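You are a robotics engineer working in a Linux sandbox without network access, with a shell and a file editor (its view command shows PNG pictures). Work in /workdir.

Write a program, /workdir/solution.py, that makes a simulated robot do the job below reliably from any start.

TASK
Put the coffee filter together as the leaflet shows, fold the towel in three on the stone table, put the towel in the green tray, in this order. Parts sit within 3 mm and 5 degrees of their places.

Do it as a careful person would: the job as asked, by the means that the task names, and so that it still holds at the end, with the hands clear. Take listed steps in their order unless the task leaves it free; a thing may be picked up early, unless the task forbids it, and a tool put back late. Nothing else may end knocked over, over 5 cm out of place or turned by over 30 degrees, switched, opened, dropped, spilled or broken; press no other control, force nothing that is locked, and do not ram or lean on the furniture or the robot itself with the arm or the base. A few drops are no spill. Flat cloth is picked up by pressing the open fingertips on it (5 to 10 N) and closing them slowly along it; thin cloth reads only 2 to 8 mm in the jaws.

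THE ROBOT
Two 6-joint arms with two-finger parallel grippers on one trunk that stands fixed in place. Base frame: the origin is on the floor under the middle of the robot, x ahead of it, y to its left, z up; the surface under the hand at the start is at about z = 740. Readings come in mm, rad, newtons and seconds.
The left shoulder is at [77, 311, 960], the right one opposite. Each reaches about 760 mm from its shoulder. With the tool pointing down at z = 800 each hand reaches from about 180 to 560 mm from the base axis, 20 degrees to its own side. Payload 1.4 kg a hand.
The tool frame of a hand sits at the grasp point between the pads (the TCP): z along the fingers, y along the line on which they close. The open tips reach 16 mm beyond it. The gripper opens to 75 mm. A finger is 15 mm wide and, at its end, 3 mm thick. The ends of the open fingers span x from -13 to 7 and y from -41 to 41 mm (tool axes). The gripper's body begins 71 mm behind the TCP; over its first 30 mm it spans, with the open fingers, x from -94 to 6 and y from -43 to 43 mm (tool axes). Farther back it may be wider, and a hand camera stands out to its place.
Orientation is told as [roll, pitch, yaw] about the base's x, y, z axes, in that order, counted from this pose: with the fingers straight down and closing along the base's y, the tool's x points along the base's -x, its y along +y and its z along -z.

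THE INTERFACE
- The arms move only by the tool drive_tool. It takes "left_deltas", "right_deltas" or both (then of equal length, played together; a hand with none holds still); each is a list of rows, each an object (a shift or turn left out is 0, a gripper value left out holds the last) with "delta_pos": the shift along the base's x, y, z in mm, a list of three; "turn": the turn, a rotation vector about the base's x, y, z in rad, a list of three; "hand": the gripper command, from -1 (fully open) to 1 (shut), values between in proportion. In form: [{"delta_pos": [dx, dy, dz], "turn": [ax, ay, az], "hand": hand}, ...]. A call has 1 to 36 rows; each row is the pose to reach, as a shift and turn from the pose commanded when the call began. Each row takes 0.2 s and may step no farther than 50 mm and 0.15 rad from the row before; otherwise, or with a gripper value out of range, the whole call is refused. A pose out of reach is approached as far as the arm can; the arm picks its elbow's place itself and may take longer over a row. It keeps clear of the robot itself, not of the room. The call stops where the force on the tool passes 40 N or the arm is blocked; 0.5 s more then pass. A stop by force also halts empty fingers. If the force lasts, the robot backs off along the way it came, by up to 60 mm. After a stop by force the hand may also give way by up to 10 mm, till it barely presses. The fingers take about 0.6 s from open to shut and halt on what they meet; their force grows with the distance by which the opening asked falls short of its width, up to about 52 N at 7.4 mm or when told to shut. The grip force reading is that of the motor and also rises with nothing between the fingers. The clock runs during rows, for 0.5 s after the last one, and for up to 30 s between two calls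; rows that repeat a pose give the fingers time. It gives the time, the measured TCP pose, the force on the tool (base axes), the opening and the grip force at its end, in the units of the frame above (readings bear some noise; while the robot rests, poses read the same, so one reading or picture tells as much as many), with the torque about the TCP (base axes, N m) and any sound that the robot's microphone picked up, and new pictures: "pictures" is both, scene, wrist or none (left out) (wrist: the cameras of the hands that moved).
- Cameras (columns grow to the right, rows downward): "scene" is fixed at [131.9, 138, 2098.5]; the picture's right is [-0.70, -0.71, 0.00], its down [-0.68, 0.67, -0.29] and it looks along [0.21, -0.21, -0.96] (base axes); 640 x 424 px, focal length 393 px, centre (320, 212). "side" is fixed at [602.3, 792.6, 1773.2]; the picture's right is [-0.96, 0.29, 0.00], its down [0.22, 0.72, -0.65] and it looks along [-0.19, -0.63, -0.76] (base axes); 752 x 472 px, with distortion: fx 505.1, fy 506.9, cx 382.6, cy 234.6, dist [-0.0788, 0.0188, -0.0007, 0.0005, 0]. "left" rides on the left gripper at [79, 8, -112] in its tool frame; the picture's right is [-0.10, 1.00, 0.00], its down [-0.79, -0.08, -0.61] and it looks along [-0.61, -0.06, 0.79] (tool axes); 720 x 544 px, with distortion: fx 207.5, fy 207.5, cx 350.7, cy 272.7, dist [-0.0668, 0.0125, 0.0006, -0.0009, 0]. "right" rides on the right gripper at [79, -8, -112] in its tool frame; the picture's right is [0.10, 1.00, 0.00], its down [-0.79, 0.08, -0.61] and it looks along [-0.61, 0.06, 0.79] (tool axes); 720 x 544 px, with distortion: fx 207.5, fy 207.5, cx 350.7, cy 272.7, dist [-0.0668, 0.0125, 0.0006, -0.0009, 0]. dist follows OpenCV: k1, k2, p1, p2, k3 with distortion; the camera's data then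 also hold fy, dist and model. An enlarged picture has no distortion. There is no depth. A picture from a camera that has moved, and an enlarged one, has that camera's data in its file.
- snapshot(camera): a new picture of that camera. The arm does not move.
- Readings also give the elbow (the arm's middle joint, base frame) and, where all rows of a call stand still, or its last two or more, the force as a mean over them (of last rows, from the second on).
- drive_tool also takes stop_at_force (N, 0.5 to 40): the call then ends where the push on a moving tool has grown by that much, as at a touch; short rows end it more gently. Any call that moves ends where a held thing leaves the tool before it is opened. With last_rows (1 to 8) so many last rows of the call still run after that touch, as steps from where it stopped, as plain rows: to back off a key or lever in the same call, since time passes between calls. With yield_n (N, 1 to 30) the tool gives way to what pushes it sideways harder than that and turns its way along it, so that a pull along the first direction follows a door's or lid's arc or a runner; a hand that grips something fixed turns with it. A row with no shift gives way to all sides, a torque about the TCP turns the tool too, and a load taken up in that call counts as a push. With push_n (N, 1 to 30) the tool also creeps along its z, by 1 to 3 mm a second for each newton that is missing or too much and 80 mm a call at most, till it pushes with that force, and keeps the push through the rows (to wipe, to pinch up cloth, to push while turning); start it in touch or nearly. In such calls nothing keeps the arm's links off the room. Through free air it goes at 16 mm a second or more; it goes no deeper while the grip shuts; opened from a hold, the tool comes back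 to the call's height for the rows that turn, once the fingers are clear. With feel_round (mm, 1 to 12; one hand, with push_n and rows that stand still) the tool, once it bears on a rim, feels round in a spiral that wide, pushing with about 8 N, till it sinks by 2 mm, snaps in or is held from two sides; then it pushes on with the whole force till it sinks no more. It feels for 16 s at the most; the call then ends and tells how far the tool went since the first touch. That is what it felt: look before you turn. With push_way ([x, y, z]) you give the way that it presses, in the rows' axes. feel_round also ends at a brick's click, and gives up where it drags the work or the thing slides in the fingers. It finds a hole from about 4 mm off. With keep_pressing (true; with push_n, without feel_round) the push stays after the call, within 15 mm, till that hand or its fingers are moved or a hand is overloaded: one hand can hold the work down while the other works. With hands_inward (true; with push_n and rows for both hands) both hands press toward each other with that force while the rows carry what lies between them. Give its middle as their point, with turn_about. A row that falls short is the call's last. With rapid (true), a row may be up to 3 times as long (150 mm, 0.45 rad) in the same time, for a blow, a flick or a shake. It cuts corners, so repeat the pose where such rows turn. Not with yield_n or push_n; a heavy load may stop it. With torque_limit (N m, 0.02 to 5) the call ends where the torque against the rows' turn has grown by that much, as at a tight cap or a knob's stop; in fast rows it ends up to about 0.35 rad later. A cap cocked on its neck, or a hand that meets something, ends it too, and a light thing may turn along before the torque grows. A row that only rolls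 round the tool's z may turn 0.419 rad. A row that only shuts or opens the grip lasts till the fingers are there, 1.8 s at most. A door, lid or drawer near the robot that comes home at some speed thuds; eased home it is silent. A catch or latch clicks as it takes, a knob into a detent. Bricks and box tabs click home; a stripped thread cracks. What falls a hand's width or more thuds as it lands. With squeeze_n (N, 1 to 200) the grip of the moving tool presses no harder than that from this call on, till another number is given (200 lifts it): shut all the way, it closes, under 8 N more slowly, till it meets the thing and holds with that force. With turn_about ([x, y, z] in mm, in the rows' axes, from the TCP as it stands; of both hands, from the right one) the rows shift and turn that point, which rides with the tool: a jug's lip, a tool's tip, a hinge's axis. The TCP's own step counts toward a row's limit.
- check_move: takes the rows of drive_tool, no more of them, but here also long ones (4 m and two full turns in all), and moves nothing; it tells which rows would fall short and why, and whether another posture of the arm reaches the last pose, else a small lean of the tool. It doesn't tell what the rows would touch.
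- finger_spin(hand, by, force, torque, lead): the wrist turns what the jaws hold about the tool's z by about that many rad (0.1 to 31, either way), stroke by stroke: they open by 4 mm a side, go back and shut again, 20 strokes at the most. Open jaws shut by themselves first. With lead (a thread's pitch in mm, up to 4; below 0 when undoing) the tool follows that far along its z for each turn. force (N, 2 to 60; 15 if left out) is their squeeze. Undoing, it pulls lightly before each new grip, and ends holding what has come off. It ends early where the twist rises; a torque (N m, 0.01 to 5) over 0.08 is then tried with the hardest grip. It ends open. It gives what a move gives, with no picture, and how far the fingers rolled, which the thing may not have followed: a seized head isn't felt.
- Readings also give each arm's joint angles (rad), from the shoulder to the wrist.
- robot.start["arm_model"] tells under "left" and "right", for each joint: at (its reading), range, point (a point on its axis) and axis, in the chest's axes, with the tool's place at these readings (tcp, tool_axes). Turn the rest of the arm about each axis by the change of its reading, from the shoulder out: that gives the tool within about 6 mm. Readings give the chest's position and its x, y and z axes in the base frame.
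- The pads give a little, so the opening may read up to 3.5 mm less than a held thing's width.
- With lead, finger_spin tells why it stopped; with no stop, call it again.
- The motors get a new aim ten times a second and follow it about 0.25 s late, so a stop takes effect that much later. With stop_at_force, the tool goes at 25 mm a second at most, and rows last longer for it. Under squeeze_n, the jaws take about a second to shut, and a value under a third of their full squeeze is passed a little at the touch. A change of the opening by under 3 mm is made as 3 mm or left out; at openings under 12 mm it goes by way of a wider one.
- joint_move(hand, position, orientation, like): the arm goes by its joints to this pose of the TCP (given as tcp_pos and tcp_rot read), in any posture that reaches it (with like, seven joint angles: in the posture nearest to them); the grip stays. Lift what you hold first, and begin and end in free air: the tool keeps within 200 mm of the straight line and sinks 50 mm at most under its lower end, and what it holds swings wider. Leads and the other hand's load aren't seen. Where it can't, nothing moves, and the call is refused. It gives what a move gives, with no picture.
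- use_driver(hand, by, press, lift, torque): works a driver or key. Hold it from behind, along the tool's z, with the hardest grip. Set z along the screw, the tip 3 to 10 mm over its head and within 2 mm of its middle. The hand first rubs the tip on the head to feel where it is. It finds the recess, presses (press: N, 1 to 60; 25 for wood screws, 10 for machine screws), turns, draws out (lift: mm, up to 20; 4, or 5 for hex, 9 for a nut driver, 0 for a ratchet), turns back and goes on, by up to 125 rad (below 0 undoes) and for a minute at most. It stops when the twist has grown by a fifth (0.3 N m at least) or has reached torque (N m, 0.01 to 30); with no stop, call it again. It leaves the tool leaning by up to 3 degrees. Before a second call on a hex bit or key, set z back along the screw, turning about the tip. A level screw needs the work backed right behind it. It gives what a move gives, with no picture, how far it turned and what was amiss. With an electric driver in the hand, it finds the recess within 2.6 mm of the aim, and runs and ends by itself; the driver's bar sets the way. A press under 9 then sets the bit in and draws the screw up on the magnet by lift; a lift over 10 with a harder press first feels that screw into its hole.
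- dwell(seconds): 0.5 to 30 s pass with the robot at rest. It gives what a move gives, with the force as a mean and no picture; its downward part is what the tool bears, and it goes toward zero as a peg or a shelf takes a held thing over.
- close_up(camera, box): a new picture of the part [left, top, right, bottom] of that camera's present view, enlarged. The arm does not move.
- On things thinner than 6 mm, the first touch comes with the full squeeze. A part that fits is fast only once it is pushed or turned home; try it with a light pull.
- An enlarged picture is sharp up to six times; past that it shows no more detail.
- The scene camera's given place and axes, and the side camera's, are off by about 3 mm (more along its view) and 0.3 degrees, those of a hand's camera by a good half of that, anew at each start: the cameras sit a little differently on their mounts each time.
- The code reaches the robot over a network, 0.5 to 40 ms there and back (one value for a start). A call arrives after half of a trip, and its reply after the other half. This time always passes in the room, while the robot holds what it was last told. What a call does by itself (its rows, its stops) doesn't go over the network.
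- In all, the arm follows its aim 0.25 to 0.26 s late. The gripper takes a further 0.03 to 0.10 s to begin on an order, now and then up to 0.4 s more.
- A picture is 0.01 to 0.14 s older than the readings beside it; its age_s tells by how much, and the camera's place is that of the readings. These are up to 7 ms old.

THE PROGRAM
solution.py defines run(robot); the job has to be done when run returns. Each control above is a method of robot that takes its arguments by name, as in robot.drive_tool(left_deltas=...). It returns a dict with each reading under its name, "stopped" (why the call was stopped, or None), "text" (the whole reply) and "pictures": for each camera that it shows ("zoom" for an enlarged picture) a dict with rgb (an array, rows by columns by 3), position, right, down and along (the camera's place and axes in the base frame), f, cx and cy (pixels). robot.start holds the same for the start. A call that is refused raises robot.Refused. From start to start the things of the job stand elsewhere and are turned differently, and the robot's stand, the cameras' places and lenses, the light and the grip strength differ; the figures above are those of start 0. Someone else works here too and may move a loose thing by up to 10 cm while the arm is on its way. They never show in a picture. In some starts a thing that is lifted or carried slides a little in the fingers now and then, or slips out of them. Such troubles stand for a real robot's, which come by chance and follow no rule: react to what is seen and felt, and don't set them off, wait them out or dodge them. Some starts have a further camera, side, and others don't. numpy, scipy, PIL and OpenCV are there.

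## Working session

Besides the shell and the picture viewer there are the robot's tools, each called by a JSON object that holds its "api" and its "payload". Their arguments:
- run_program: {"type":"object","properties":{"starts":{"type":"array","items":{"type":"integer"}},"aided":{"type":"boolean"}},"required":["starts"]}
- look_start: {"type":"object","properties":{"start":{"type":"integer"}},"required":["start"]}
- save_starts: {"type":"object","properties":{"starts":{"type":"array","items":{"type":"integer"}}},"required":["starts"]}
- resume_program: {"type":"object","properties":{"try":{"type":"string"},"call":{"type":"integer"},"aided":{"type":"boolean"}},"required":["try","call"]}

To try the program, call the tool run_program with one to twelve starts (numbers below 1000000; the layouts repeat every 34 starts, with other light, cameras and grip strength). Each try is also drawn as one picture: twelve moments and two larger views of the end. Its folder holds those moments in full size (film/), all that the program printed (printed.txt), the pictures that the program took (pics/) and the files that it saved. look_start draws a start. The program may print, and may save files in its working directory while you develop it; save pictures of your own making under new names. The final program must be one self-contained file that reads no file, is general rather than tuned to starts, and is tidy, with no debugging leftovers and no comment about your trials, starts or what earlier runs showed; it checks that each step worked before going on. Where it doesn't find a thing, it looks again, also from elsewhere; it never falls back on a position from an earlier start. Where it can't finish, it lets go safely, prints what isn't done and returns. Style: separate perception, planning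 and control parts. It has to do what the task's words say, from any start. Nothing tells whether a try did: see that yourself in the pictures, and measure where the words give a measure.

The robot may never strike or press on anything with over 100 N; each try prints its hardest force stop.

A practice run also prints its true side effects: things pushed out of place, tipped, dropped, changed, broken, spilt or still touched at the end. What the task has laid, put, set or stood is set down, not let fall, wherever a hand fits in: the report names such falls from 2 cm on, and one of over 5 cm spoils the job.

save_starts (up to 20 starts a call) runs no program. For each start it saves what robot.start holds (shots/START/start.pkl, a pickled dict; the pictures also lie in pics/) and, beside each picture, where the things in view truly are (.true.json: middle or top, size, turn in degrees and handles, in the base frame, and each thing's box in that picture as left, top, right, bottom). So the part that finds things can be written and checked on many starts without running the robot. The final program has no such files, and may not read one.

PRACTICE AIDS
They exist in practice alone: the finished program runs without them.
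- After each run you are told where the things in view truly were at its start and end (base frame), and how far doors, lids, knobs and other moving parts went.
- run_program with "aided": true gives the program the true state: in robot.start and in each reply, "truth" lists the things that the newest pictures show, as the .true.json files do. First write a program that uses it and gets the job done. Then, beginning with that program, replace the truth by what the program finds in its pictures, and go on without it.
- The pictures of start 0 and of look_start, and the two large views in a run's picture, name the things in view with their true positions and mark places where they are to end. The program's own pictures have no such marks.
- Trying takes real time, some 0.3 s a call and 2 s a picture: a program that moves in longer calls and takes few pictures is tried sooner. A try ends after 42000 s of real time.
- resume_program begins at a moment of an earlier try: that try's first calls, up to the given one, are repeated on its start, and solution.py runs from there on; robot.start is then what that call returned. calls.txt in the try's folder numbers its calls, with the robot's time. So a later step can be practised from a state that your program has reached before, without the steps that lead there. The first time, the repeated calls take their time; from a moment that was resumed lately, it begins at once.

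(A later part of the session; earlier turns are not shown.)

```bash
cd /workdir; cat src/a_head.py src/g_control.py src/h_job.py src/n_run.py
```

```text
"""Assemble the coffee filter, fold the towel in three and lay it in the green tray.

Lengths are in mm, angles in rad, and places in the robot's base frame.
"""
import copy
import itertools

import cv2
import numpy as np
from scipy import ndimage
from scipy.spatial.transform import Rotation

TABLE_Z = 740.0
BOARD_SIZE, BOARD_Z = (300.0, 130.0), TABLE_Z + 8
TRAY_SIZE, TRAY_RIM_Z, TRAY_FLOOR_Z = (340.0, 180.0), TABLE_Z + 22, TABLE_Z + 4
TOWEL_LENGTH, TOWEL_WIDTH = 380.0, 280.0
FULL_OPENING, FINGERTIP = 75.0, np.array([-3.0, 0.0, 16.0])
SIDES = ("left", "right")
UP = np.array([0.0, 0.0, 1.0])


class Failure(Exception):
    """A step could not be done."""


# ======================================================================== control

class Arm:
    """One arm: its readings, its true pose and an estimate of the pose last commanded."""

    FRICTION = np.array([0.0015, 0.005, 0.003, 0.013, 0.011, 0.013])

    def __init__(self, side, start):
        self.side, self.sign = side, 1.0 if side == "left" else -1.0
        self.kinematics = Kinematics(start["arm_model"][side], start["chest position"], start["chest axes"])
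        self.errors = ArmErrors(self.kinematics)
        self.lean, self.lead, self.unsure = np.zeros(6), np.zeros(6), True
        self.read(start)
        self.aim = self.pose

    def read(self, reply):
        self.joints = np.array(reply[self.side + "_joint angles"], float)[Kinematics.JOINTS]
        self.read_pose = (np.array(reply[self.side + "_tcp_pos"], float), attitude(*reply[self.side + "_tcp_rot"]))
        self.opening = float(reply[self.side + "_opening"])
        self.force = np.array(reply[self.side + "_contact_force"], float)

    @property
    def angles(self):
        return self.joints + self.errors.shift(self.joints, self.lean)

    @property
    def pose(self):
        return self.kinematics.forward(self.angles)

    def reaches(self, position, axes, margin=0.08):
        """For each pose, whether all joints keep this margin to the ends of their ranges."""
        q = self.kinematics.inverse(position, axes) - self.errors.values[:6]
        low, high = self.kinematics.limits.T
        bent = q[..., 2] > self.kinematics.straight_elbow + 0.2 + 2.5 * margin
        return bent & np.all((q > low + margin) & (q < high - margin), axis=-1)

    def angles_for(self, position, axes):
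        """The true joint angles for a pose, with the fingers leaning outward where only that reaches."""
        hinge = at(-left_of(heading(self.kinematics.bearing(position))), 0)
        choices = Rotation.from_rotvec(np.arange(0.0, 1.0, 0.02)[:, None] * hinge).as_matrix() @ axes
        good = self.reaches(position, choices, 0.0)
        if not good.any():
            raise Failure(f"the {self.side} hand cannot reach {np.round(position).tolist()}")
        return self.kinematics.inverse(position, choices[good.argmax()])

    def reading_for(self, angles, lean):
        return angles - self.errors.shift(angles - self.errors.values[:6], lean)

    def least_tilt(self, point, yaw, own=np.zeros(3), margin=0.08):
        """The least outward tilt at which the tool's point own reaches each point; inf if none does."""
        tilts = np.arange(0.0, 1.55, 0.05)
        axes = attitude(0.0, -tilts, np.asarray(yaw)[..., None])
        good = self.reaches(np.asarray(point)[..., None, :] - axes @ own, axes, margin)
        return np.where(good.any(-1), tilts[good.argmax(-1)], np.inf)

    def commands(self, path, reversal):
        """Joint commands along a path, each led by the friction that the joint will meet."""
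        q, lean, lead, plan = self.angles, self.lean, self.lead, []
        for position, axes, _ in path:
            goal = self.angles_for(position, axes)
            new_lean = np.clip(lean + (goal - q) / (0.001 + 0.15 * self.FRICTION), -1, 1)
            lead = lead + reversal * (new_lean - lean) * self.FRICTION
            q, lean = goal, new_lean
            plan.append((self.reading_for(goal, lean) + lead, lean))
        return plan

    def arrived(self, command, lean, moved, plain):
        """Update the friction estimate after a call that ended at this command."""
        expected = lean * self.FRICTION
        surprise = command - self.joints - expected
        odd = not plain or np.any(abs(surprise) > 0.02 + self.FRICTION)
        self.lean = lean
        self.lead = expected if odd or self.unsure else expected + np.where(moved, 0.5, 1.0) * surprise
        self.unsure = odd


def line(start, position=None, axes=None, opening=None, step=40.0, count=None):
    """Waypoints (position, axes, opening) on the straight way from start."""
    position = start[0] if position is None else np.asarray(position, float)
    turn = np.zeros(3) if axes is None else rotvec(axes @ start[1].T)
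    count = count or int(max(1, np.ceil(norm(position - start[0]) / step), np.ceil(norm(turn) / 0.12)))
    return [(start[0] + (position - start[0]) * i / count, rotation(turn * i / count) @ start[1], opening)
            for i in range(1, count + 1)]


def through(start, poses, step=40.0):
    """Waypoints from start through poses given as (position, axes) or (position, axes, opening)."""
    path = []
    for pose in poses:
        path += line(path[-1] if path else start, *pose, step=step)
    return path


def grip_command(opening):
    return float(np.clip(1 - 2 * opening / FULL_OPENING, -1, 1))


class Rig:
    """The robot's arms and cameras, in true poses."""

    def __init__(self, robot):
        self.robot = robot
        self.arms = {side: Arm(side, robot.start) for side in SIDES}
        self.scene_error = np.zeros(6)
        self.lenses = {name: View(robot.start["pictures"][name]) for name in SIDES + ("scene",)}
        for side, arm in self.arms.items():
            position, axes = arm.read_pose
            self.lenses[side] = self.lenses[side].moved(axes.T, -axes.T @ position)
        self.stopped, self.cut_short, self.still = None, False, True

    def take(self, reply):
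        for arm in self.arms.values():
            arm.read(reply)
        self.cut_short = bool(reply["stopped"]) or "stopped in row" in reply["text"]
        self.stopped, self.still = reply["stopped"], False

    def rest(self):
        """Let the arms come to rest, so that a picture fits the readings."""
        if not self.still:
            self.take(self.robot.dwell(seconds=0.5))
            self.still = True

    @staticmethod
    def rows(arm, commands, openings):
        p0, r0 = arm.kinematics.forward(arm.joints + arm.lead)
        rows = []
        for command, opening in zip(commands, openings):
            position, axes = arm.kinematics.forward(command)
            rows.append({"delta_pos": (position - p0).tolist(), "turn": rotvec(axes @ r0.T).tolist()})
            if opening is not None:
                rows[-1]["hand"] = grip_command(opening)
        return rows

    def divided(self, plans):
        """Each arm's rows (command, lean, opening), with the steps that are too long divided."""
        plans = {side: [(self.arms[side].joints + self.arms[side].lead, None, None)] + plan
                 for side, plan in plans.items()}
        sizes = []
        for side, plan in plans.items():
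            poses = [self.arms[side].kinematics.forward(entry[0]) for entry in plan]
            sizes.append([max(norm(p1 - p0) / 49, norm(rotvec(r1 @ r0.T)) / 0.147)
                          for (p0, r0), (p1, r1) in zip(poses, poses[1:])])
        parts = [1 if size < 1 else int(np.ceil(1.2 * size)) for size in np.max(sizes, axis=0)]
        return {side: [(a[0] + (b[0] - a[0]) * (k + 1) / n, b[1], b[2])
                       for a, b, n in zip(plan, plan[1:], parts) for k in range(n)] for side, plan in plans.items()}

    def play(self, paths, reversal=1.0, **options):
        """Move the hands together along paths of equal length; tells whether they got to the ends."""
        plans = {side: [(*entry, point[2]) for entry, point in zip(self.arms[side].commands(path, reversal), path)]
                 for side, path in paths.items()}
        whole = True
        while whole and any(plans.values()):
            plans = self.divided(plans)
            count = max(map(len, plans.values()))
            size = int(np.ceil(count / np.ceil(count / 36)))
            whole = self.play_rows({side: plan[:size] for side, plan in plans.items()}, options)
            plans = {side: plan[size:] for side, plan in plans.items()}
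        for side, path in paths.items():
            self.arms[side].aim = path[-1][:2] if whole else self.arms[side].pose
        return whole

    def play_rows(self, plans, options):
        before, whole = {side: self.arms[side].joints for side in plans}, True
        self.drive({side: self.rows(self.arms[side], [row[0] for row in plan], [row[2] for row in plan])
                    for side, plan in plans.items()}, options)
        for side, plan in plans.items():
            arm = self.arms[side]
            short = self.cut_short or norm(arm.kinematics.forward(plan[-1][0])[0] - arm.read_pose[0]) > 25
            command, lean, _ = min(plan, key=lambda row: norm(row[0] - arm.joints)) if short else plan[-1]
            arm.arrived(command, lean, abs(arm.joints - before[side]) > 0.003, not short)
            whole &= not short
        return whole

    def drive(self, rows, options):
        try:
            self.take(self.robot.drive_tool(**{side + "_deltas": rows[side] for side in rows}, **options))
        except self.robot.Refused as refusal:
            raise Failure(f"a move was refused ({refusal})") from refusal

    def move(self, side, position=None, axes=None, opening=None, step=40.0, **options):
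        return self.play({side: line(self.arms[side].aim, position, axes, opening, step)}, **options)

    def move_all(self, poses, step=40.0, **options):
        """Take several hands through their poses, in step with each other from pose to pose."""
        paths = {side: [] for side in poses}
        for goals in zip(*poses.values()):
            starts = {side: paths[side][-1] if paths[side] else self.arms[side].aim for side in poses}
            count = max(len(line(starts[side], *goal, step=step)) for side, goal in zip(poses, goals))
            for side, goal in zip(poses, goals):
                paths[side] += line(starts[side], *goal, count=count)
        return self.play(paths, **options)

    def settle(self, poses, tolerance=1.5, tries=3):
        """Work off what friction has left between the hands and their poses."""
        for _ in range(tries):
            paths = {}
            for side, (position, axes) in poses.items():
                p, r = self.arms[side].pose
                if norm(p - position) > tolerance or norm(rotvec(r @ axes.T)) > 0.012 * tolerance:
                    self.arms[side].unsure = True
                    self.arms[side].lead = self.arms[side].lean * Arm.FRICTION
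                    paths[side] = line((p, r), position, axes, step=15.0)
            if not paths:
                break
            self.play(paths, reversal=0.75)

    def shift(self, side, way, **options):
        """Move a hand by this much from where it truly is, without turning it."""
        start = self.arms[side].pose
        return self.play({side: line(start, start[0] + way, step=10.0)}, **options)

    def nudge(self, side, own, goal, tolerance, tries=4):
        """Bring the tool's point own to the goal with the three stiff joints alone."""
        arm = self.arms[side]
        for attempt in range(tries):
            self.rest()
            position, axes, points, hinges = arm.kinematics.chain(arm.angles)
            point = position + axes @ own
            if norm((goal - point) * [1, 1, 0.6]) < tolerance:
                break
            step = np.linalg.solve(np.cross(hinges[:3], point - points[:3]).T, goal - point)
            self.play({side: [(*arm.kinematics.forward(arm.angles + np.r_[step, 0, 0, 0]), None)]},
                      reversal=0.7 if attempt == 0 else 0.35)

    def stand(self, openings, shifts=None, **options):
        """Work the fingers through these openings (None holds), with no step of the arms but these small shifts."""
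        rows = {side: [{} if w is None else {"hand": grip_command(w)} for w in widths]
                for side, widths in openings.items()}
        for side in shifts or ():
            for row, shift in zip(rows[side], shifts[side]):
                row["delta_pos"] = shift.tolist()
        self.drive(rows, options)
        if "push_n" in options:
            for side in openings:
                arm = self.arms[side]
                arm.aim, arm.unsure = arm.pose, True

    def is_clear(self, paths):
        """Whether the robot itself finds these paths free and in reach."""
        rows = {}
        for side, path in paths.items():
            arm = self.arms[side]
            commands = [command for command, _ in arm.commands(path[::-1][::1 + len(path) // 36][::-1], 0.0)]
            rows[side + "_deltas"] = self.rows(arm, commands, [None] * len(commands))
        try:
            return "short" not in self.robot.check_move(**rows)["text"]
        except self.robot.Refused:
            return False

    def true_view(self, camera, view):
        if camera == "scene":
            return correct_scene(view, self.scene_error)
        arm = self.arms[camera]
        return arm.errors.correct(view, arm.joints, arm.lean)

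    def lens(self, camera):
        """A camera as it now truly stands, without a new picture."""
        if camera == "scene":
            return self.true_view(camera, self.lenses[camera])
        position, axes = self.arms[camera].read_pose
        return self.true_view(camera, self.lenses[camera].moved(axes, position))

    def raw_picture(self, camera):
        self.rest()
        return View(self.robot.snapshot(camera=camera)["pictures"][camera])

    def picture(self, camera):
        return self.true_view(camera, self.raw_picture(camera))

    def close_up(self, camera, points):
        """An enlarged picture that holds these points, as far as the camera sees them."""
        self.rest()
        lens = self.lens(camera)
        pixels = np.clip(lens.project(points), 0, lens.size)
        low, high = pixels.min(0), pixels.max(0)
        half = lens.size * np.clip(np.max((high - low) / lens.size), 1 / 6, 0.95) / 2
        middle = np.clip((low + high) / 2, half, lens.size - half)
        box = [int(round(v)) for v in np.r_[middle - half, middle + half]]
        return self.true_view(camera, View(self.robot.close_up(camera=camera, box=box)["pictures"]["zoom"]))


def around(point, radius):
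    """Points that bound a ball."""
    return np.asarray(point, float) + radius * np.r_[np.eye(3), -np.eye(3)]


# ======================================================================== the job: common steps

SAFE_Z = TRAVEL_Z + FINGERTIP[2]


class Bench:
    """The rig and what is known of the table."""

    def __init__(self, rig):
        self.rig = rig
        self.table, self.slabs, self.posts, self.table_colours = None, {}, [], {}

    @property
    def room(self):
        return Room(self.table, self.slab("tray"), self.slab("board"), self.posts)

    def slab(self, name):
        return Rect(self.slabs[name][:2], self.slabs[name][2], *SLABS[name][0])

    def find_again(self, view):
        """Follow the tray and the board to where a scene picture shows them; tells whether one has moved."""
        moved = False
        for name in SLABS:
            place = find_slab(view, name)
            if place is not None and self.slab(name).distance(Rect(place[:2], place[2], *SLABS[name][0]).corners()).max() > 5:
                self.slabs[name], moved = place, True
        return moved

    def rest_pose(self, side):
        arm = self.rig.arms[side]
        return at(arm.kinematics.base + [115, 30 * arm.sign], 1030), attitude(0.0, -0.35, 0.0)

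    def way_up(self, side):
        """A pose straight above the hand, clear of all that stands on the table."""
        arm = self.rig.arms[side]
        position, axes = arm.aim
        if position[2] >= SAFE_Z:
            return position, axes
        return np.array([max(position[0], 270.0), position[1], SAFE_Z]), axes

    def park(self, sides=SIDES):
        """Draw the hands back over the platform, out of the scene camera's view of the table."""
        for _ in range(4):
            away = [side for side in sides if norm(self.rig.arms[side].aim[0] - self.rest_pose(side)[0]) > 20]
            if not away or self.rig.move_all({side: [self.way_up(side), self.rest_pose(side)] for side in away}, 46.0):
                return
            self.part_hands()

    def part_hands(self):
        """Move the hands apart, each as far as it has room, when they are in each other's way."""
        apart = unit((self.rig.arms["left"].pose[0] - self.rig.arms["right"].pose[0]) * [1, 1, 0])
        for side, arm in self.rig.arms.items():
            position, axes = arm.pose
            way = 30 * arm.sign * apart + 8 * UP
            if self.table is None or self.room.ball_space(arm, arm_balls(arm, position + way, axes)) > 5:
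                self.rig.shift(side, way)

    def survey_poses(self, side):
        """Varied hand poses from which the camera sees the tray and the board."""
        arm = self.rig.arms[side]
        middle = np.mean([place[:2] for place in self.slabs.values()], axis=0)
        bearing = np.clip(arm.kinematics.bearing(middle), -0.85, 0.85)
        poses = []
        for swing, reach, z, tilt, turn in ((0.0, 290, 960, 0.05, 0.35), (-0.45, 330, 885, 0.0, -0.3),
                                            (-0.4, 420, 900, 0.0, 0.6), (-0.15, 510, 930, 0.4, 0.9),
                                            (0.1, 490, 940, 0.35, -0.1), (0.15, 400, 885, -0.1, -0.4),
                                            (0.1, 340, 900, 0.0, 0.8)):
            direction = bearing - arm.sign * swing
            position = at(arm.kinematics.base + reach * heading(direction), z)
            position[0] = max(position[0], 280.0)
            yaw = direction + arm.sign * turn
            tilt = max(tilt, arm.least_tilt(position, yaw, margin=0.15))
            if tilt < 1.0:
                poses.append((position, attitude(0.0, -tilt, yaw)))
        return poses

    def find_slabs(self, scene):
        """Where the tray and the board roughly are: in a scene picture, or else as the hands see them."""
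        self.slabs = {name: find_slab(scene, name) for name in SLABS}
        for side, arm in self.rig.arms.items():
            lost = [name for name in SLABS if self.slabs[name] is None]
            if lost:
                self.rig.move(side, at(arm.kinematics.base + [300, 0], 1080), attitude(0.0, -0.4, 0.0), step=46.0)
                view = self.rig.picture(side)
                self.slabs.update({name: find_slab(view, name) for name in lost})
                self.park([side])
        if any(place is None for place in self.slabs.values()):
            raise Failure("the tray or the board is not to be seen")

    def hand_shots(self, side):
        """Pictures from a hand's camera, each with the side, the joint readings and the friction's lean."""
        arm, shots = self.rig.arms[side], []
        for pose in self.survey_poses(side):
            self.rig.move(side, *pose, step=46.0)
            shots.append((self.rig.raw_picture(side), side, arm.joints, arm.lean))
        self.table_colours[side] = np.median([table_colour(shot[0]) for shot in shots], axis=0)
        self.park([side])
        return shots

    def calibrate(self):
        """Find the tray and the board, and with them the errors of the arms and the scene camera."""
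        rig = self.rig
        self.park()
        for _ in range(3):
            scene = rig.raw_picture("scene")
            self.table_colours["scene"] = table_colour(scene)
            self.find_slabs(scene)
            errors, rig.scene_error, self.slabs, misfit = calibrate(
                {side: arm.kinematics for side, arm in rig.arms.items()}, [scene],
                self.hand_shots("left") + self.hand_shots("right"), self.slabs)
            if all(len(gaps) > 30 and np.median(gaps) < 1.5 for gaps in misfit.values()):
                break
        else:
            raise Failure("the cameras do not agree on where things are")
        for side, arm in rig.arms.items():
            arm.errors = errors[side]
            arm.aim = arm.pose
        self.table = table_frame(self.slab("tray"), self.slab("board"))


# ======================================================================== the whole job

def run(robot):
    bench = Bench(Rig(robot))
    to_do = ["put the coffee filter together", "fold the towel and put it in the tray"]
    try:
        bench.calibrate()
        coffee_filter = FilterJob(bench)
        coffee_filter.run()
        to_do.pop(0)
        TowelJob(bench).run()
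        to_do = ["keep the coffee filter together"]
        coffee_filter.confirm()
        to_do = []
    except Failure as failure:
        print(f"Not done: {'; '.join(to_do)}. Reason: {failure}.")
    try:
        bench.park()
    except Failure as failure:
        print(f"The hands could not be drawn back: {failure}.")
```

```bash
cd /workdir; cat src/l_filter_job.py src/fa_plan_filter.py
```

```text
# ======================================================================== the job: the filter

def best_worth(row):
    return max(map(by_worth, row.values()), default=-np.inf)


class FilterJob:
    """Stack the chamber on the cup, lower the plunger into it and put the lid on."""

    ORDER = (CUP, CHAMBER, PLUNGER, LID)
    TOPS = (None, CUP, CHAMBER, CHAMBER, LID)

    def __init__(self, bench):
        self.bench, self.rig = bench, bench.rig
        self.planner = FilterPlanner(bench.room, self.rig.arms)
        self.arm = self.planner.arm
        self.side = self.arm.side
        self.loose, self.cup, self.built, self.sited, self.carried = {}, None, 0, False, None

    def run(self):
        troubles = 0
        for _ in range(16):
            try:
                if not self.loose:
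                    self.survey()
                if self.built < 4 and not self.advance():
                    self.loose = {}
            except Failure:
                self.put_down()
                self.loose, troubles = {}, troubles + 1
                if troubles > 2:
                    raise
            if self.built == 4:
                self.bench.posts = [self.top().post()]
                return
        raise Failure(f"the {self.ORDER[self.built].name} does not go into its place")

    def confirm(self):
        """See that the stack still stands whole, and put its lid back if that has come off."""
        top = self.top()
        if not any(self.in_place(LID, self.look_at(top, 9.0)) for _ in self.viewpoints(top.centre, 3)):
            self.loose, self.built = {}, 3
            self.run()

    def advance(self):
        """Bring the next part to its place, or nearer to it; tells whether all is still known."""
        planner, part = self.planner, self.loose[self.ORDER[self.built]]
        others = self.others(part.kind)
        if part.kind is CUP:
            fit_to_build = planner.can_build(part, others)
            limit = np.inf if not fit_to_build else -1 if self.sited else planner.drawback(part) - 25
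            move = self.relocation(part, lambda spot: planner.drawback(spot) < limit and planner.can_build(spot, others))
            if move or not fit_to_build:
                self.sited = True
                return self.relocate(part, move)
            self.book(part)
            return True
        goal = seated(part.kind, self.cup)
        attitudes = self.grasp(part, goal)
        if attitudes is None:
            return self.relocate(part, self.relocation(part, lambda spot: len(planner.grasps(spot, goal, others)) > 8))
        return self.add(part, *attitudes)

    # ---- what stands where

    def top(self):
        return seated(self.TOPS[self.built], self.cup)

    def others(self, kind):
        return [part for part in self.loose.values() if part.kind is not kind] + ([self.top()] if self.built else [])

    def safe_z(self):
        return max([part.post()[3] for part in self.others(None)] + [BOARD_Z + CHAMBER.height + 8]) + 22

    def restack(self, top):
        """Take the place of the whole stack from that of its top part."""
        self.cup = Part(CUP, top.point(CUP.level - top.kind.seat), top.axis)

    def book(self, top):
        self.loose.pop(self.ORDER[self.built], None)
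        self.built += 1
        self.restack(top)

    def look(self, middle, radius):
        return Sight(self.rig.close_up(self.side, around(middle, radius)), self.bench.table_colours[self.side])

    def look_at(self, part, reach):
        return self.look(part.centre, part.kind.radius + reach + 12).track(part, reach, 4.0, 0.1)

    def viewpoints(self, point, count):
        """Take the hand to one place after another from which it sees a point."""
        for route in itertools.islice(self.planner.look_routes(point, self.safe_z() + 25, self.others(None)), count):
            if self.rig.play(route.paths({self.side: FULL_OPENING})):
                yield

    def sightings(self):
        """Rays to round steel faces: from the scene camera, then from the hand at several places."""
        board, colours = self.planner.board, self.bench.table_colours
        self.bench.park()
        sight = Sight(self.rig.close_up("scene", around(at(board.middle, BOARD_Z), 250)), colours["scene"])
        yield sight.view.position, sight.discs(board.middle)
        for along in (-110, 0, 110):
            for _ in self.viewpoints(at(board.point(along, 0), BOARD_Z + 70), 1):
                sight = Sight(self.rig.picture(self.side), colours[self.side])
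                yield sight.view.position, sight.discs(board.middle)

    def identify(self, eye, ray, roles):
        """For each role (a kind and the height of its foot), the worth and the fit of the round face on a ray."""
        guesses = [Part(kind, eye + ray * (BOARD_Z - 2 + foot + kind.level - eye[2]) / ray[2]) for kind, foot in roles]
        middle = np.mean([guess.centre for guess in guesses], axis=0)
        rows = []
        for _ in self.viewpoints(middle, 3):
            sight = self.look(middle, 80)
            fits = [sight.track(guess, 11.0, 8.0, 0.25) for guess in guesses]
            rows.append({role: (self.planner.likeness(part, role[1]), part) for role, part in zip(roles, fits)})
            if best_worth(rows[-1]) > 0.6 or len(rows) > 1 and max(part.seen for part in fits) < 0.15:
                break
        return max(rows, key=best_worth, default={})

    def roles(self, built):
        """What is to be seen when so many parts are in place: the loose ones and the top of the stack."""
        top = [(self.TOPS[built], self.TOPS[built].seat)] if built else []
        return [(kind, 0.0) for kind in self.ORDER[built:]] + top

    def survey(self):
        """Find the loose parts and the stack, on which the next part may have come to lie."""
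        states = [self.built, self.built + 1] if self.built > 1 else [0, 2] if self.built else [0]
        roles, rows = list(dict.fromkeys(role for built in states for role in self.roles(built))), []
        for eye, rays in self.sightings():
            for ray in rays:
                if any(norm(np.cross(max(row.values(), key=by_worth)[1].centre - eye, ray)) < 22 for row in rows):
                    continue
                row = self.identify(eye, ray, roles)
                if best_worth(row) > 0.3:
                    rows.append(row)
                    if self.adopt(states[0], rows):
                        return
            if self.adopt(states[-1], rows):
                return
        raise Failure("a part of the filter is not to be found upright")

    def adopt(self, built, rows):
        """Take it that so many parts are in place, if the faces found bear that out."""
        roles = self.roles(built)
        choices = [[row[role] for row, role in zip(order, roles)] for order in itertools.permutations(rows, len(roles))]
        best = max(choices, key=lambda choice: sum(map(by_worth, choice)), default=None)
        if best is None or min(map(by_worth, best)) < 0.2:
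            return False
        parts = [part for _, part in best]
        if built > self.built and not self.in_place(self.ORDER[built - 1], parts[-1]):
            if self.ORDER[built - 1] is PLUNGER:
                return False
            self.loose, self.cup = {part.kind: part for part in parts}, self.planner.standing(CUP, parts[-1].point(0))
            return True
        self.loose, self.built = {part.kind: part for part in parts[:4 - built]}, built
        if built:
            self.restack(parts[-1])
        return True

    def in_place(self, kind, top):
        """Whether the part just added sits right, judged by a fit to the top of the stack."""
        ground = max(self.planner.standing(CUP, top.centre).point(0)[2], self.cup.point(0)[2])
        slant = min(top.tilt, norm(top.axis - self.cup.axis))
        if top.seen < 0.5 or slant > 0.06 or top.point(-top.kind.seat)[2] > ground + 5:
            return False
        if kind is not PLUNGER:
            return True
        plunger = Part(PLUNGER, top.point(PLUNGER.seat + PLUNGER.level - CHAMBER.seat), top.axis)
        return any(self.look(top.centre, 45).shows_knob(plunger) for _ in self.viewpoints(top.centre, 2))

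    # ---- handling

    def pad(self):
        position, axes = self.arm.pose
        return position + axes @ PAD

    def placed(self, held):
        position, axes = self.arm.pose
        return held.moved(axes, position)

    def gripped(self, part):
        position, axes = self.arm.pose
        return part.moved(axes.T, -axes.T @ position)

    def holding(self, kind):
        return abs(self.arm.opening - kind.grip_width + 1.5) < 4

    def travel(self, position, axes, hanging, opening=None):
        """Go over all parts to a pose, with something that hangs this far below the TCP."""
        z = self.safe_z() + hanging
        start, first_axes = self.arm.aim
        poses = [(at(start, max(z, start[2])), first_axes), (at(position, max(z, position[2])), axes, opening),
                 (position, axes)]
        return self.rig.play({self.side: through(self.arm.aim, poses)})

    def pick(self, part, axes):
        """Take a part and lift it; gives it in the tool's frame, or None."""
        kind, rig, side = part.kind, self.rig, self.side
        self.travel(part.point(kind.height + 22) - axes @ PAD, axes, 20, jaw_width(kind))
        found = self.look_at(part, 9.0)
        if found.seen < 0.5:
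            rig.shift(side, (self.safe_z() + 25 - self.pad()[2]) * UP)
            fits = (self.look_at(part, 9.0) for _ in self.viewpoints(part.centre, 2))
            found = next((other for other in fits if other.seen >= 0.5), None)
            if found is None:
                return None
            self.travel(found.point(kind.height + 22) - axes @ PAD, axes, 20, jaw_width(kind))
        rig.nudge(side, PAD, found.point(kind.height + 22), 1.5)
        rig.shift(side, found.point(kind.grip_level) - self.pad(), stop_at_force=12.0)
        rig.nudge(side, PAD, found.point(kind.grip_level), 1.2, 3)
        held, self.carried = self.gripped(found), kind
        rig.stand({side: [0.0]}, squeeze_n=20.0)
        rig.stand({side: [0.0] * 2}, squeeze_n=45.0)
        rig.shift(side, 20 * found.axis)
        held = self.in_hand(held, 5.0)
        if held is None or not is_firm(held):
            self.put_down()
            return None
        return held

    def in_hand(self, held, reach, sight=None):
        """The held part anew in the tool's frame, or None if the hand has lost it."""
        if not self.holding(held.kind):
            return None
        sight, bore = sight or self.look(self.placed(held).centre, 50), held.kind in TUBES
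        found = sight.track(self.placed(held), reach, reach, reach / 30, bore=bore)
        if found.seen < 0.5 and bore:
            fits = [sight.track(self.placed(guess), 5.0, 5.0, 0.15, bore=True) for guess in slips(held)]
            found = max([found] + [part for part in fits if part.seen > 0.5], key=lambda part: part.seen)
        return self.gripped(found) if found.seen > 0.35 else held

    def release(self, kind):
        """Open the fingers and draw them up, clear of all parts."""
        self.rig.stand({self.side: [20.0 if kind is PLUNGER else jaw_width(kind)] * 2})
        self.carried = None
        self.rig.shift(self.side, max(self.safe_z() + 12 - self.pad()[2], 30) * UP)

    def put_down(self):
        """Lower what the hand still holds till it stands on something, and let go."""
        if self.carried:
            if self.holding(self.carried):
                self.rig.shift(self.side, (TABLE_Z + self.carried.grip_level - self.pad()[2]) * UP, stop_at_force=10.0)
            self.release(self.carried)

    def set_down(self, held, axes, goal):
        """Stand the held part on a free spot; tells whether it stands there."""
        if norm(goal.centre - self.placed(held).centre) > 70:
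            self.travel(goal.point(32) - axes @ held.point(0), axes, held.kind.grip_level + 12)
            held = self.in_hand(held, 4.0) or held
        if self.holding(held.kind):
            axes = turn_onto(axes @ held.axis, UP) @ axes
            self.rig.move(self.side, goal.point(14) - axes @ held.point(0), axes, step=15.0)
            self.rig.nudge(self.side, held.point(0), goal.point(10), 2.0)
            self.rig.shift(self.side, -13 * UP, stop_at_force=10.0)
        self.release(held.kind)
        self.loose[held.kind] = self.look_at(goal, 8.0)
        return self.loose[held.kind].seen > 0.5

    def grasp(self, part, goal):
        """The best attitudes for taking a part to its goal that the robot itself finds free, or None."""
        for take, give in self.planner.grasps(part, goal, self.others(part.kind))[:30]:
            grip = part.point(part.kind.grip_level - 3) - take @ PAD
            if self.rig.is_clear({self.side: [(at(grip, SAFE_Z), take, None), (grip, take, None)]}):
                return take, give
        return None

    def relocation(self, part, suits):
        """The first spot that suits a part, with the attitudes that take it there, or None."""
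        spots = filter(suits, self.planner.spots(part, self.others(part.kind)))
        for spot in itertools.islice(spots, 0, 40, 4):
            attitudes = self.grasp(part, spot)
            if attitudes:
                return spot, *attitudes
        return None

    def relocate(self, part, move):
        if move is None:
            raise Failure(f"the hand cannot bring the {part.kind.name} to a good place")
        spot, take, give = move
        held = self.pick(part, take)
        return held is not None and self.set_down(held, give, spot)

    def hover(self, held, axes, under, offset):
        """Bring the held part's foot to this offset from the stack's rim, and fit both anew.

        None stands for a part that is lost from the hand or from sight.
        """
        far = offset[2] > 15
        leeway = (9.0, 2.0, 0.01, 1.4) if far else (2.5, 0.7, 0.01, 1.1) if offset[2] > 0 else (3.0, 2.0, 0.03, 2.2)
        self.rig.move(self.side, under.centre + offset - axes @ held.point(0), axes, step=15.0)
        for _ in range(3):
            self.rig.nudge(self.side, held.point(0), under.centre + offset, 2.5 if far else 0.9)
            if not self.holding(held.kind):
                return None, under
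            rise = max(offset[2] + held.kind.level, 0) / 2
            sight = self.look(under.centre + rise * UP, 44 + rise / 2)
            if far or held.kind is CHAMBER:
                held = self.in_hand(held, 4.0, sight)
            under = sight.track(under, *leeway)
            if under.seen < 0.4 or not is_firm(held):
                return held, None
            if far or norm((self.placed(held).point(0) - under.centre - offset)[:2]) < 1.0:
                break
        return held, under

    def slip_on(self, held, axes, under):
        """Lean the chamber or the lid, dip its low edge into the rim, sweep that to the wall and lower it."""
        out, up = unit(at(-axes[:2, 0], 0)), under.axis
        held, under = self.hover(held, rotation(0.09 * np.cross(UP, out)) @ axes, under, 6 * up - 4.5 * out)
        if held is not None and under is not None:
            for depth, ahead, tries in ((0.3, -4.5, 2), (1.0, 2.5, 4), (5.5, 2.5, 2)):
                self.rig.nudge(self.side, held.point(0), under.centre - depth * up + ahead * out, 1.3, tries)
            held = self.in_hand(held, 3.0)
        return held, under

    def lower_into(self, held, axes, under):
        """Lower the plunger down the middle of the chamber till it is just over the floor."""
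        held, under = self.hover(held, axes, under, 5 * under.axis)
        if held is not None and under is not None:
            floor = (PLUNGER.seat - CHAMBER.seat - CHAMBER.height) * under.axis
            self.rig.nudge(self.side, held.point(0), under.centre - 7 * under.axis, 1.5, 2)
            for depth in (0.5, 0.85, 0.85):
                way = under.centre + depth * floor - self.placed(held).point(0)
                if way[2] < -3:
                    self.rig.shift(self.side, way, stop_at_force=12.0)
            if (self.placed(held).point(0) - under.centre - floor)[2] < 15:
                held, found = self.hover(held, self.arm.aim[1], under, floor + 4 * under.axis)
                under = found or under
        return held, under

    def add(self, part, take, give):
        """Take a loose part and seat it on the stack; tells whether all is still known."""
        kind, held, under = part.kind, self.pick(part, take), self.top()
        if held is None:
            return False
        del self.loose[kind]
        self.travel(under.centre + 28 * UP - give @ held.point(0), give, kind.grip_level + 12)
        for attempt in range(5):
            held, under = self.hover(held, turn_onto(give @ held.axis, under.axis) @ give, under, 28 * UP)
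            if held is None or under is None:
                break
            self.restack(under)
            if self.built == 1 and attempt and not self.planner.stands_firm(self.cup):
                break
            insert = self.lower_into if kind is PLUNGER else self.slip_on
            held, under = insert(held, turn_onto(give @ held.axis, under.axis) @ give, under)
            if held is None or under is None:
                break
            self.restack(under)
            error = self.placed(held).point(0) - seated(kind, self.cup).point(0)
            ahead = error[:2] @ unit(-give[:2, 0])
            if error[2] < 8 if kind is PLUNGER else error[2] < 4.5 + attempt / 2 and ahead > -1:
                return self.leave(kind)
            self.rig.shift(self.side, (under.centre[2] + 20 - self.placed(held).point(0)[2]) * UP)
        spots = self.planner.spots(part, self.others(kind))
        if self.holding(kind) and spots:
            self.rig.shift(self.side, 25 * UP)
            self.set_down(held, take, spots[0])
        self.put_down()
        return False

    def leave(self, kind):
        """Let go of a part on the stack and see how it sits; one that sits badly counts as loose again."""
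        self.release(kind)
        top = self.look_at(seated(self.TOPS[self.built + 1], self.cup), 9.0)
        if self.in_place(kind, top):
            self.book(top)
            return True
        self.loose[kind] = top
        return top.seen > 0.5 and kind is not PLUNGER


# ======================================================================== planning: the filter

PAD = np.array([-2.0, 0.0, 9.0])
CLEARANCE = 35.0
PLATFORM_X, PLATFORM_Z = 175.0, 858.0


def jaw_width(kind):
    return min(kind.grip_width + 22, FULL_OPENING)


def slips(held):
    """Where a part, given in the tool's frame, may be after it has slid or swung between the pads."""
    for slide, swing in itertools.product((0, 7, 14, 21), (0, -0.25, 0.25, -0.5, 0.5)):
        turn = rotation([0, swing, 0])
        yield held.moved(turn, PAD - turn @ (PAD + slide * held.axis))


def is_firm(held):
    """Whether a part, given in the tool's frame, still lies deep enough between the pads."""
    return (PAD - held.point(held.kind.grip_level)) @ held.axis < 9


def post_gap(points, posts):
    """The distance of points from the posts and from the robot's platform."""
    x, y, z = np.moveaxis(points, -1, 0)
    gaps = [outside(np.hypot(x - px, y - py) - radius, z - top) for px, py, radius, top in posts]
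    return np.min(gaps + [outside(x - PLATFORM_X, z - PLATFORM_Z)], axis=0)


def hand_gap(position, axes, opening, posts):
    """The least gap round a hand with its jaws at this opening."""
    half = opening / 2
    balls = np.array([(-3, half + 1, 9, 8), (-5, half + 2, -10, 11), (-10, half + 2, -38, 17), (-22, half + 2, -22, 12),
                      (-45, half + 2, -48, 16), (-20, 25, -88, 24), (-72, 25, -88, 24), (-42, 0, -125, 62),
                      (*CAMERA, 28)])
    balls = np.r_[balls, balls * [1, -1, 1, 1]]
    middles = position[..., None, :] + np.swapaxes(axes @ balls[:, :3].T, -1, -2)
    return np.min(post_gap(middles, posts) - balls[:, 3], axis=-1)


def in_sight(position, axes, point, posts):
    """Whether the camera of a hand in this pose has a free view of a point."""
    eye = position + axes @ CAMERA
    ray = point + (eye - point)[..., None, :] * np.linspace(0.1, 0.9, 17)[:, None]
    return post_gap(ray, [post for post in posts if norm(point[:2] - post[:2]) > 20]).min(axis=-1) > 3


class FilterPlanner:
    """Chooses the cup's site, and how the hand is turned to take and to set each part."""

    TILTS = np.arange(-0.6, 1.11, 0.1)[:, None]
    TURNS = np.linspace(-1.8, 1.8, 19)

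    def __init__(self, room, arms):
        self.room, self.arms, self.board = room, arms, room.board
        self.arm = min(arms.values(), key=lambda arm: norm(arm.kinematics.base - room.board.middle))

    def holds(self, part, others, lift):
        """Hand attitudes on a part, by tilt and turn, and the worth of each from its seat up to lift."""
        yaws = self.arm.kinematics.bearing(part.centre) + self.TURNS
        axes = turn_onto(UP, part.axis) @ attitude(0.0, -self.TILTS, yaws)
        worth, posts = [], [other.post() for other in others]
        for level in (0.0, lift):
            position = part.point(part.kind.grip_level + level) - axes @ PAD
            space = np.nan_to_num(self.room.ball_space(self.arm, arm_balls(self.arm, position, axes)))
            room = np.minimum(hand_gap(position, axes, jaw_width(part.kind), posts), space - 3)
            worth.append(np.where(self.arm.reaches(position, axes) & (room > 0), np.minimum(room, 12), -np.inf))
        return axes, (np.min(worth, axis=0) + 6 * in_sight(position, axes, part.centre, posts)
                      - 20 * abs(self.TILTS - 0.3) - 2 * abs(self.TURNS))

    def grasps(self, part, goal, others):
        """Pairs of attitudes in which the hand takes a part and sets it in its goal, the best first."""
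        under = [other for other in others if norm((other.centre - goal.centre)[:2]) < 20]
        entry = max([other.point(other.kind.height)[2] - goal.point(0)[2] for other in under] + [0.0])
        take, take_worth = self.holds(part, others, CLEARANCE)
        give, give_worth = self.holds(goal, [other for other in others if other not in under], entry + CLEARANCE)
        worth = take_worth + give_worth.max(axis=1, keepdims=True)
        if under:
            worth[(self.TILTS[:, 0] < 0.15) | (self.TILTS[:, 0] > (0.75 if part.kind is CHAMBER else 0.55))] = -np.inf
        order = zip(*np.unravel_index(np.argsort(-worth, axis=None), worth.shape))
        return [(take[i, j], give[i, give_worth[i].argmax()]) for i, j in order if np.isfinite(worth[i, j])]

    def standing(self, kind, xy):
        return Part(kind, at(xy, (BOARD_Z if self.board.distance(xy) < 0 else TABLE_Z) + kind.level))

    def likeness(self, part, foot):
        """How well a fit shows, and how well its height suits a part with its foot so high over the ground."""
        ground = part.point(0) - foot * UP
        on_board = (part.tilt < 0.07 or foot) and self.board.distance(ground) < 3
        error = part.lowest - foot - (BOARD_Z if on_board else TABLE_Z)
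        return part.seen - (error / 12) ** 2 - (part.tilt > 0.5)

    def stands_firm(self, cup):
        """Whether the cup stands level and clear of the board's edge, even if it is nudged outward."""
        outward = heading(self.arm.kinematics.bearing(cup.centre))
        edges = self.board.distance(cup.point(0)[:2] + np.outer([0, 10], outward))
        return cup.tilt < 0.06 and (edges.max() < -14 or edges.min() > 30)

    def can_build(self, cup, others):
        """Whether the hand can set the other parts on the cup where it stands."""
        tilts = abs(self.TILTS[:, 0] - 0.35) < 0.2
        return self.stands_firm(cup) and all(
            np.isfinite(self.holds(seated(kind, cup), others, CLEARANCE + 25)[1][tilts]).any() for kind in (CHAMBER, LID))

    def drawback(self, cup):
        """How far a site is from the arm's steadiest reach, and how much it is in the towel's way."""
        xy = cup.point(0)[:2]
        lane_side = np.sign(self.board.local(self.room.tray.middle)[1])
        return max(abs(norm(xy - self.arm.kinematics.base) - 360) - 50, 0) + max(lane_side * self.board.local(xy)[1], 0)

    def spots(self, part, others):
        """A part as it would stand on the free spots of the board, the nearest or, for the cup, the best first."""
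        spots = [self.standing(part.kind, xy) for xy in self.board.point(*np.mgrid[-125:126:8, -40:41:8].reshape(2, -1))
                 if all(norm(xy - other.post()[:2]) > other.post()[2] + part.kind.radius + 15 for other in others)]
        return sorted(spots, key=lambda spot: norm((spot.point(0) - part.point(0))[:2])
                      + (8 * self.drawback(spot) - 2 * min(-self.board.distance(spot.centre), 35) if part.kind is CUP else 0))

    def look_routes(self, point, z, others):
        """Routes to poses from which the hand's camera looks down on a point at a slant, from several sides."""
        bearing, posts = self.arm.kinematics.bearing(point), [other.post() for other in others]
        for turn in (0, 0.8, -0.8, 1.5, -1.5):
            for back in (10, 60, -30, 110):
                way = [stance(point[:2] - back * heading(bearing + turn), z, bearing + turn)]
                route = Route(self.room, self.arms, {self.arm.side: way}, 45.0, 0.25)
                if route.lack <= 0 and in_sight(*(poses[-1] for poses in route.poses[self.arm.side]), point, posts):
                    yield route
                    break


def seated(kind, cup):
    """A part of this kind in its place on the cup."""
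    return Part(kind, cup.point(kind.seat + kind.level), cup.axis)
```

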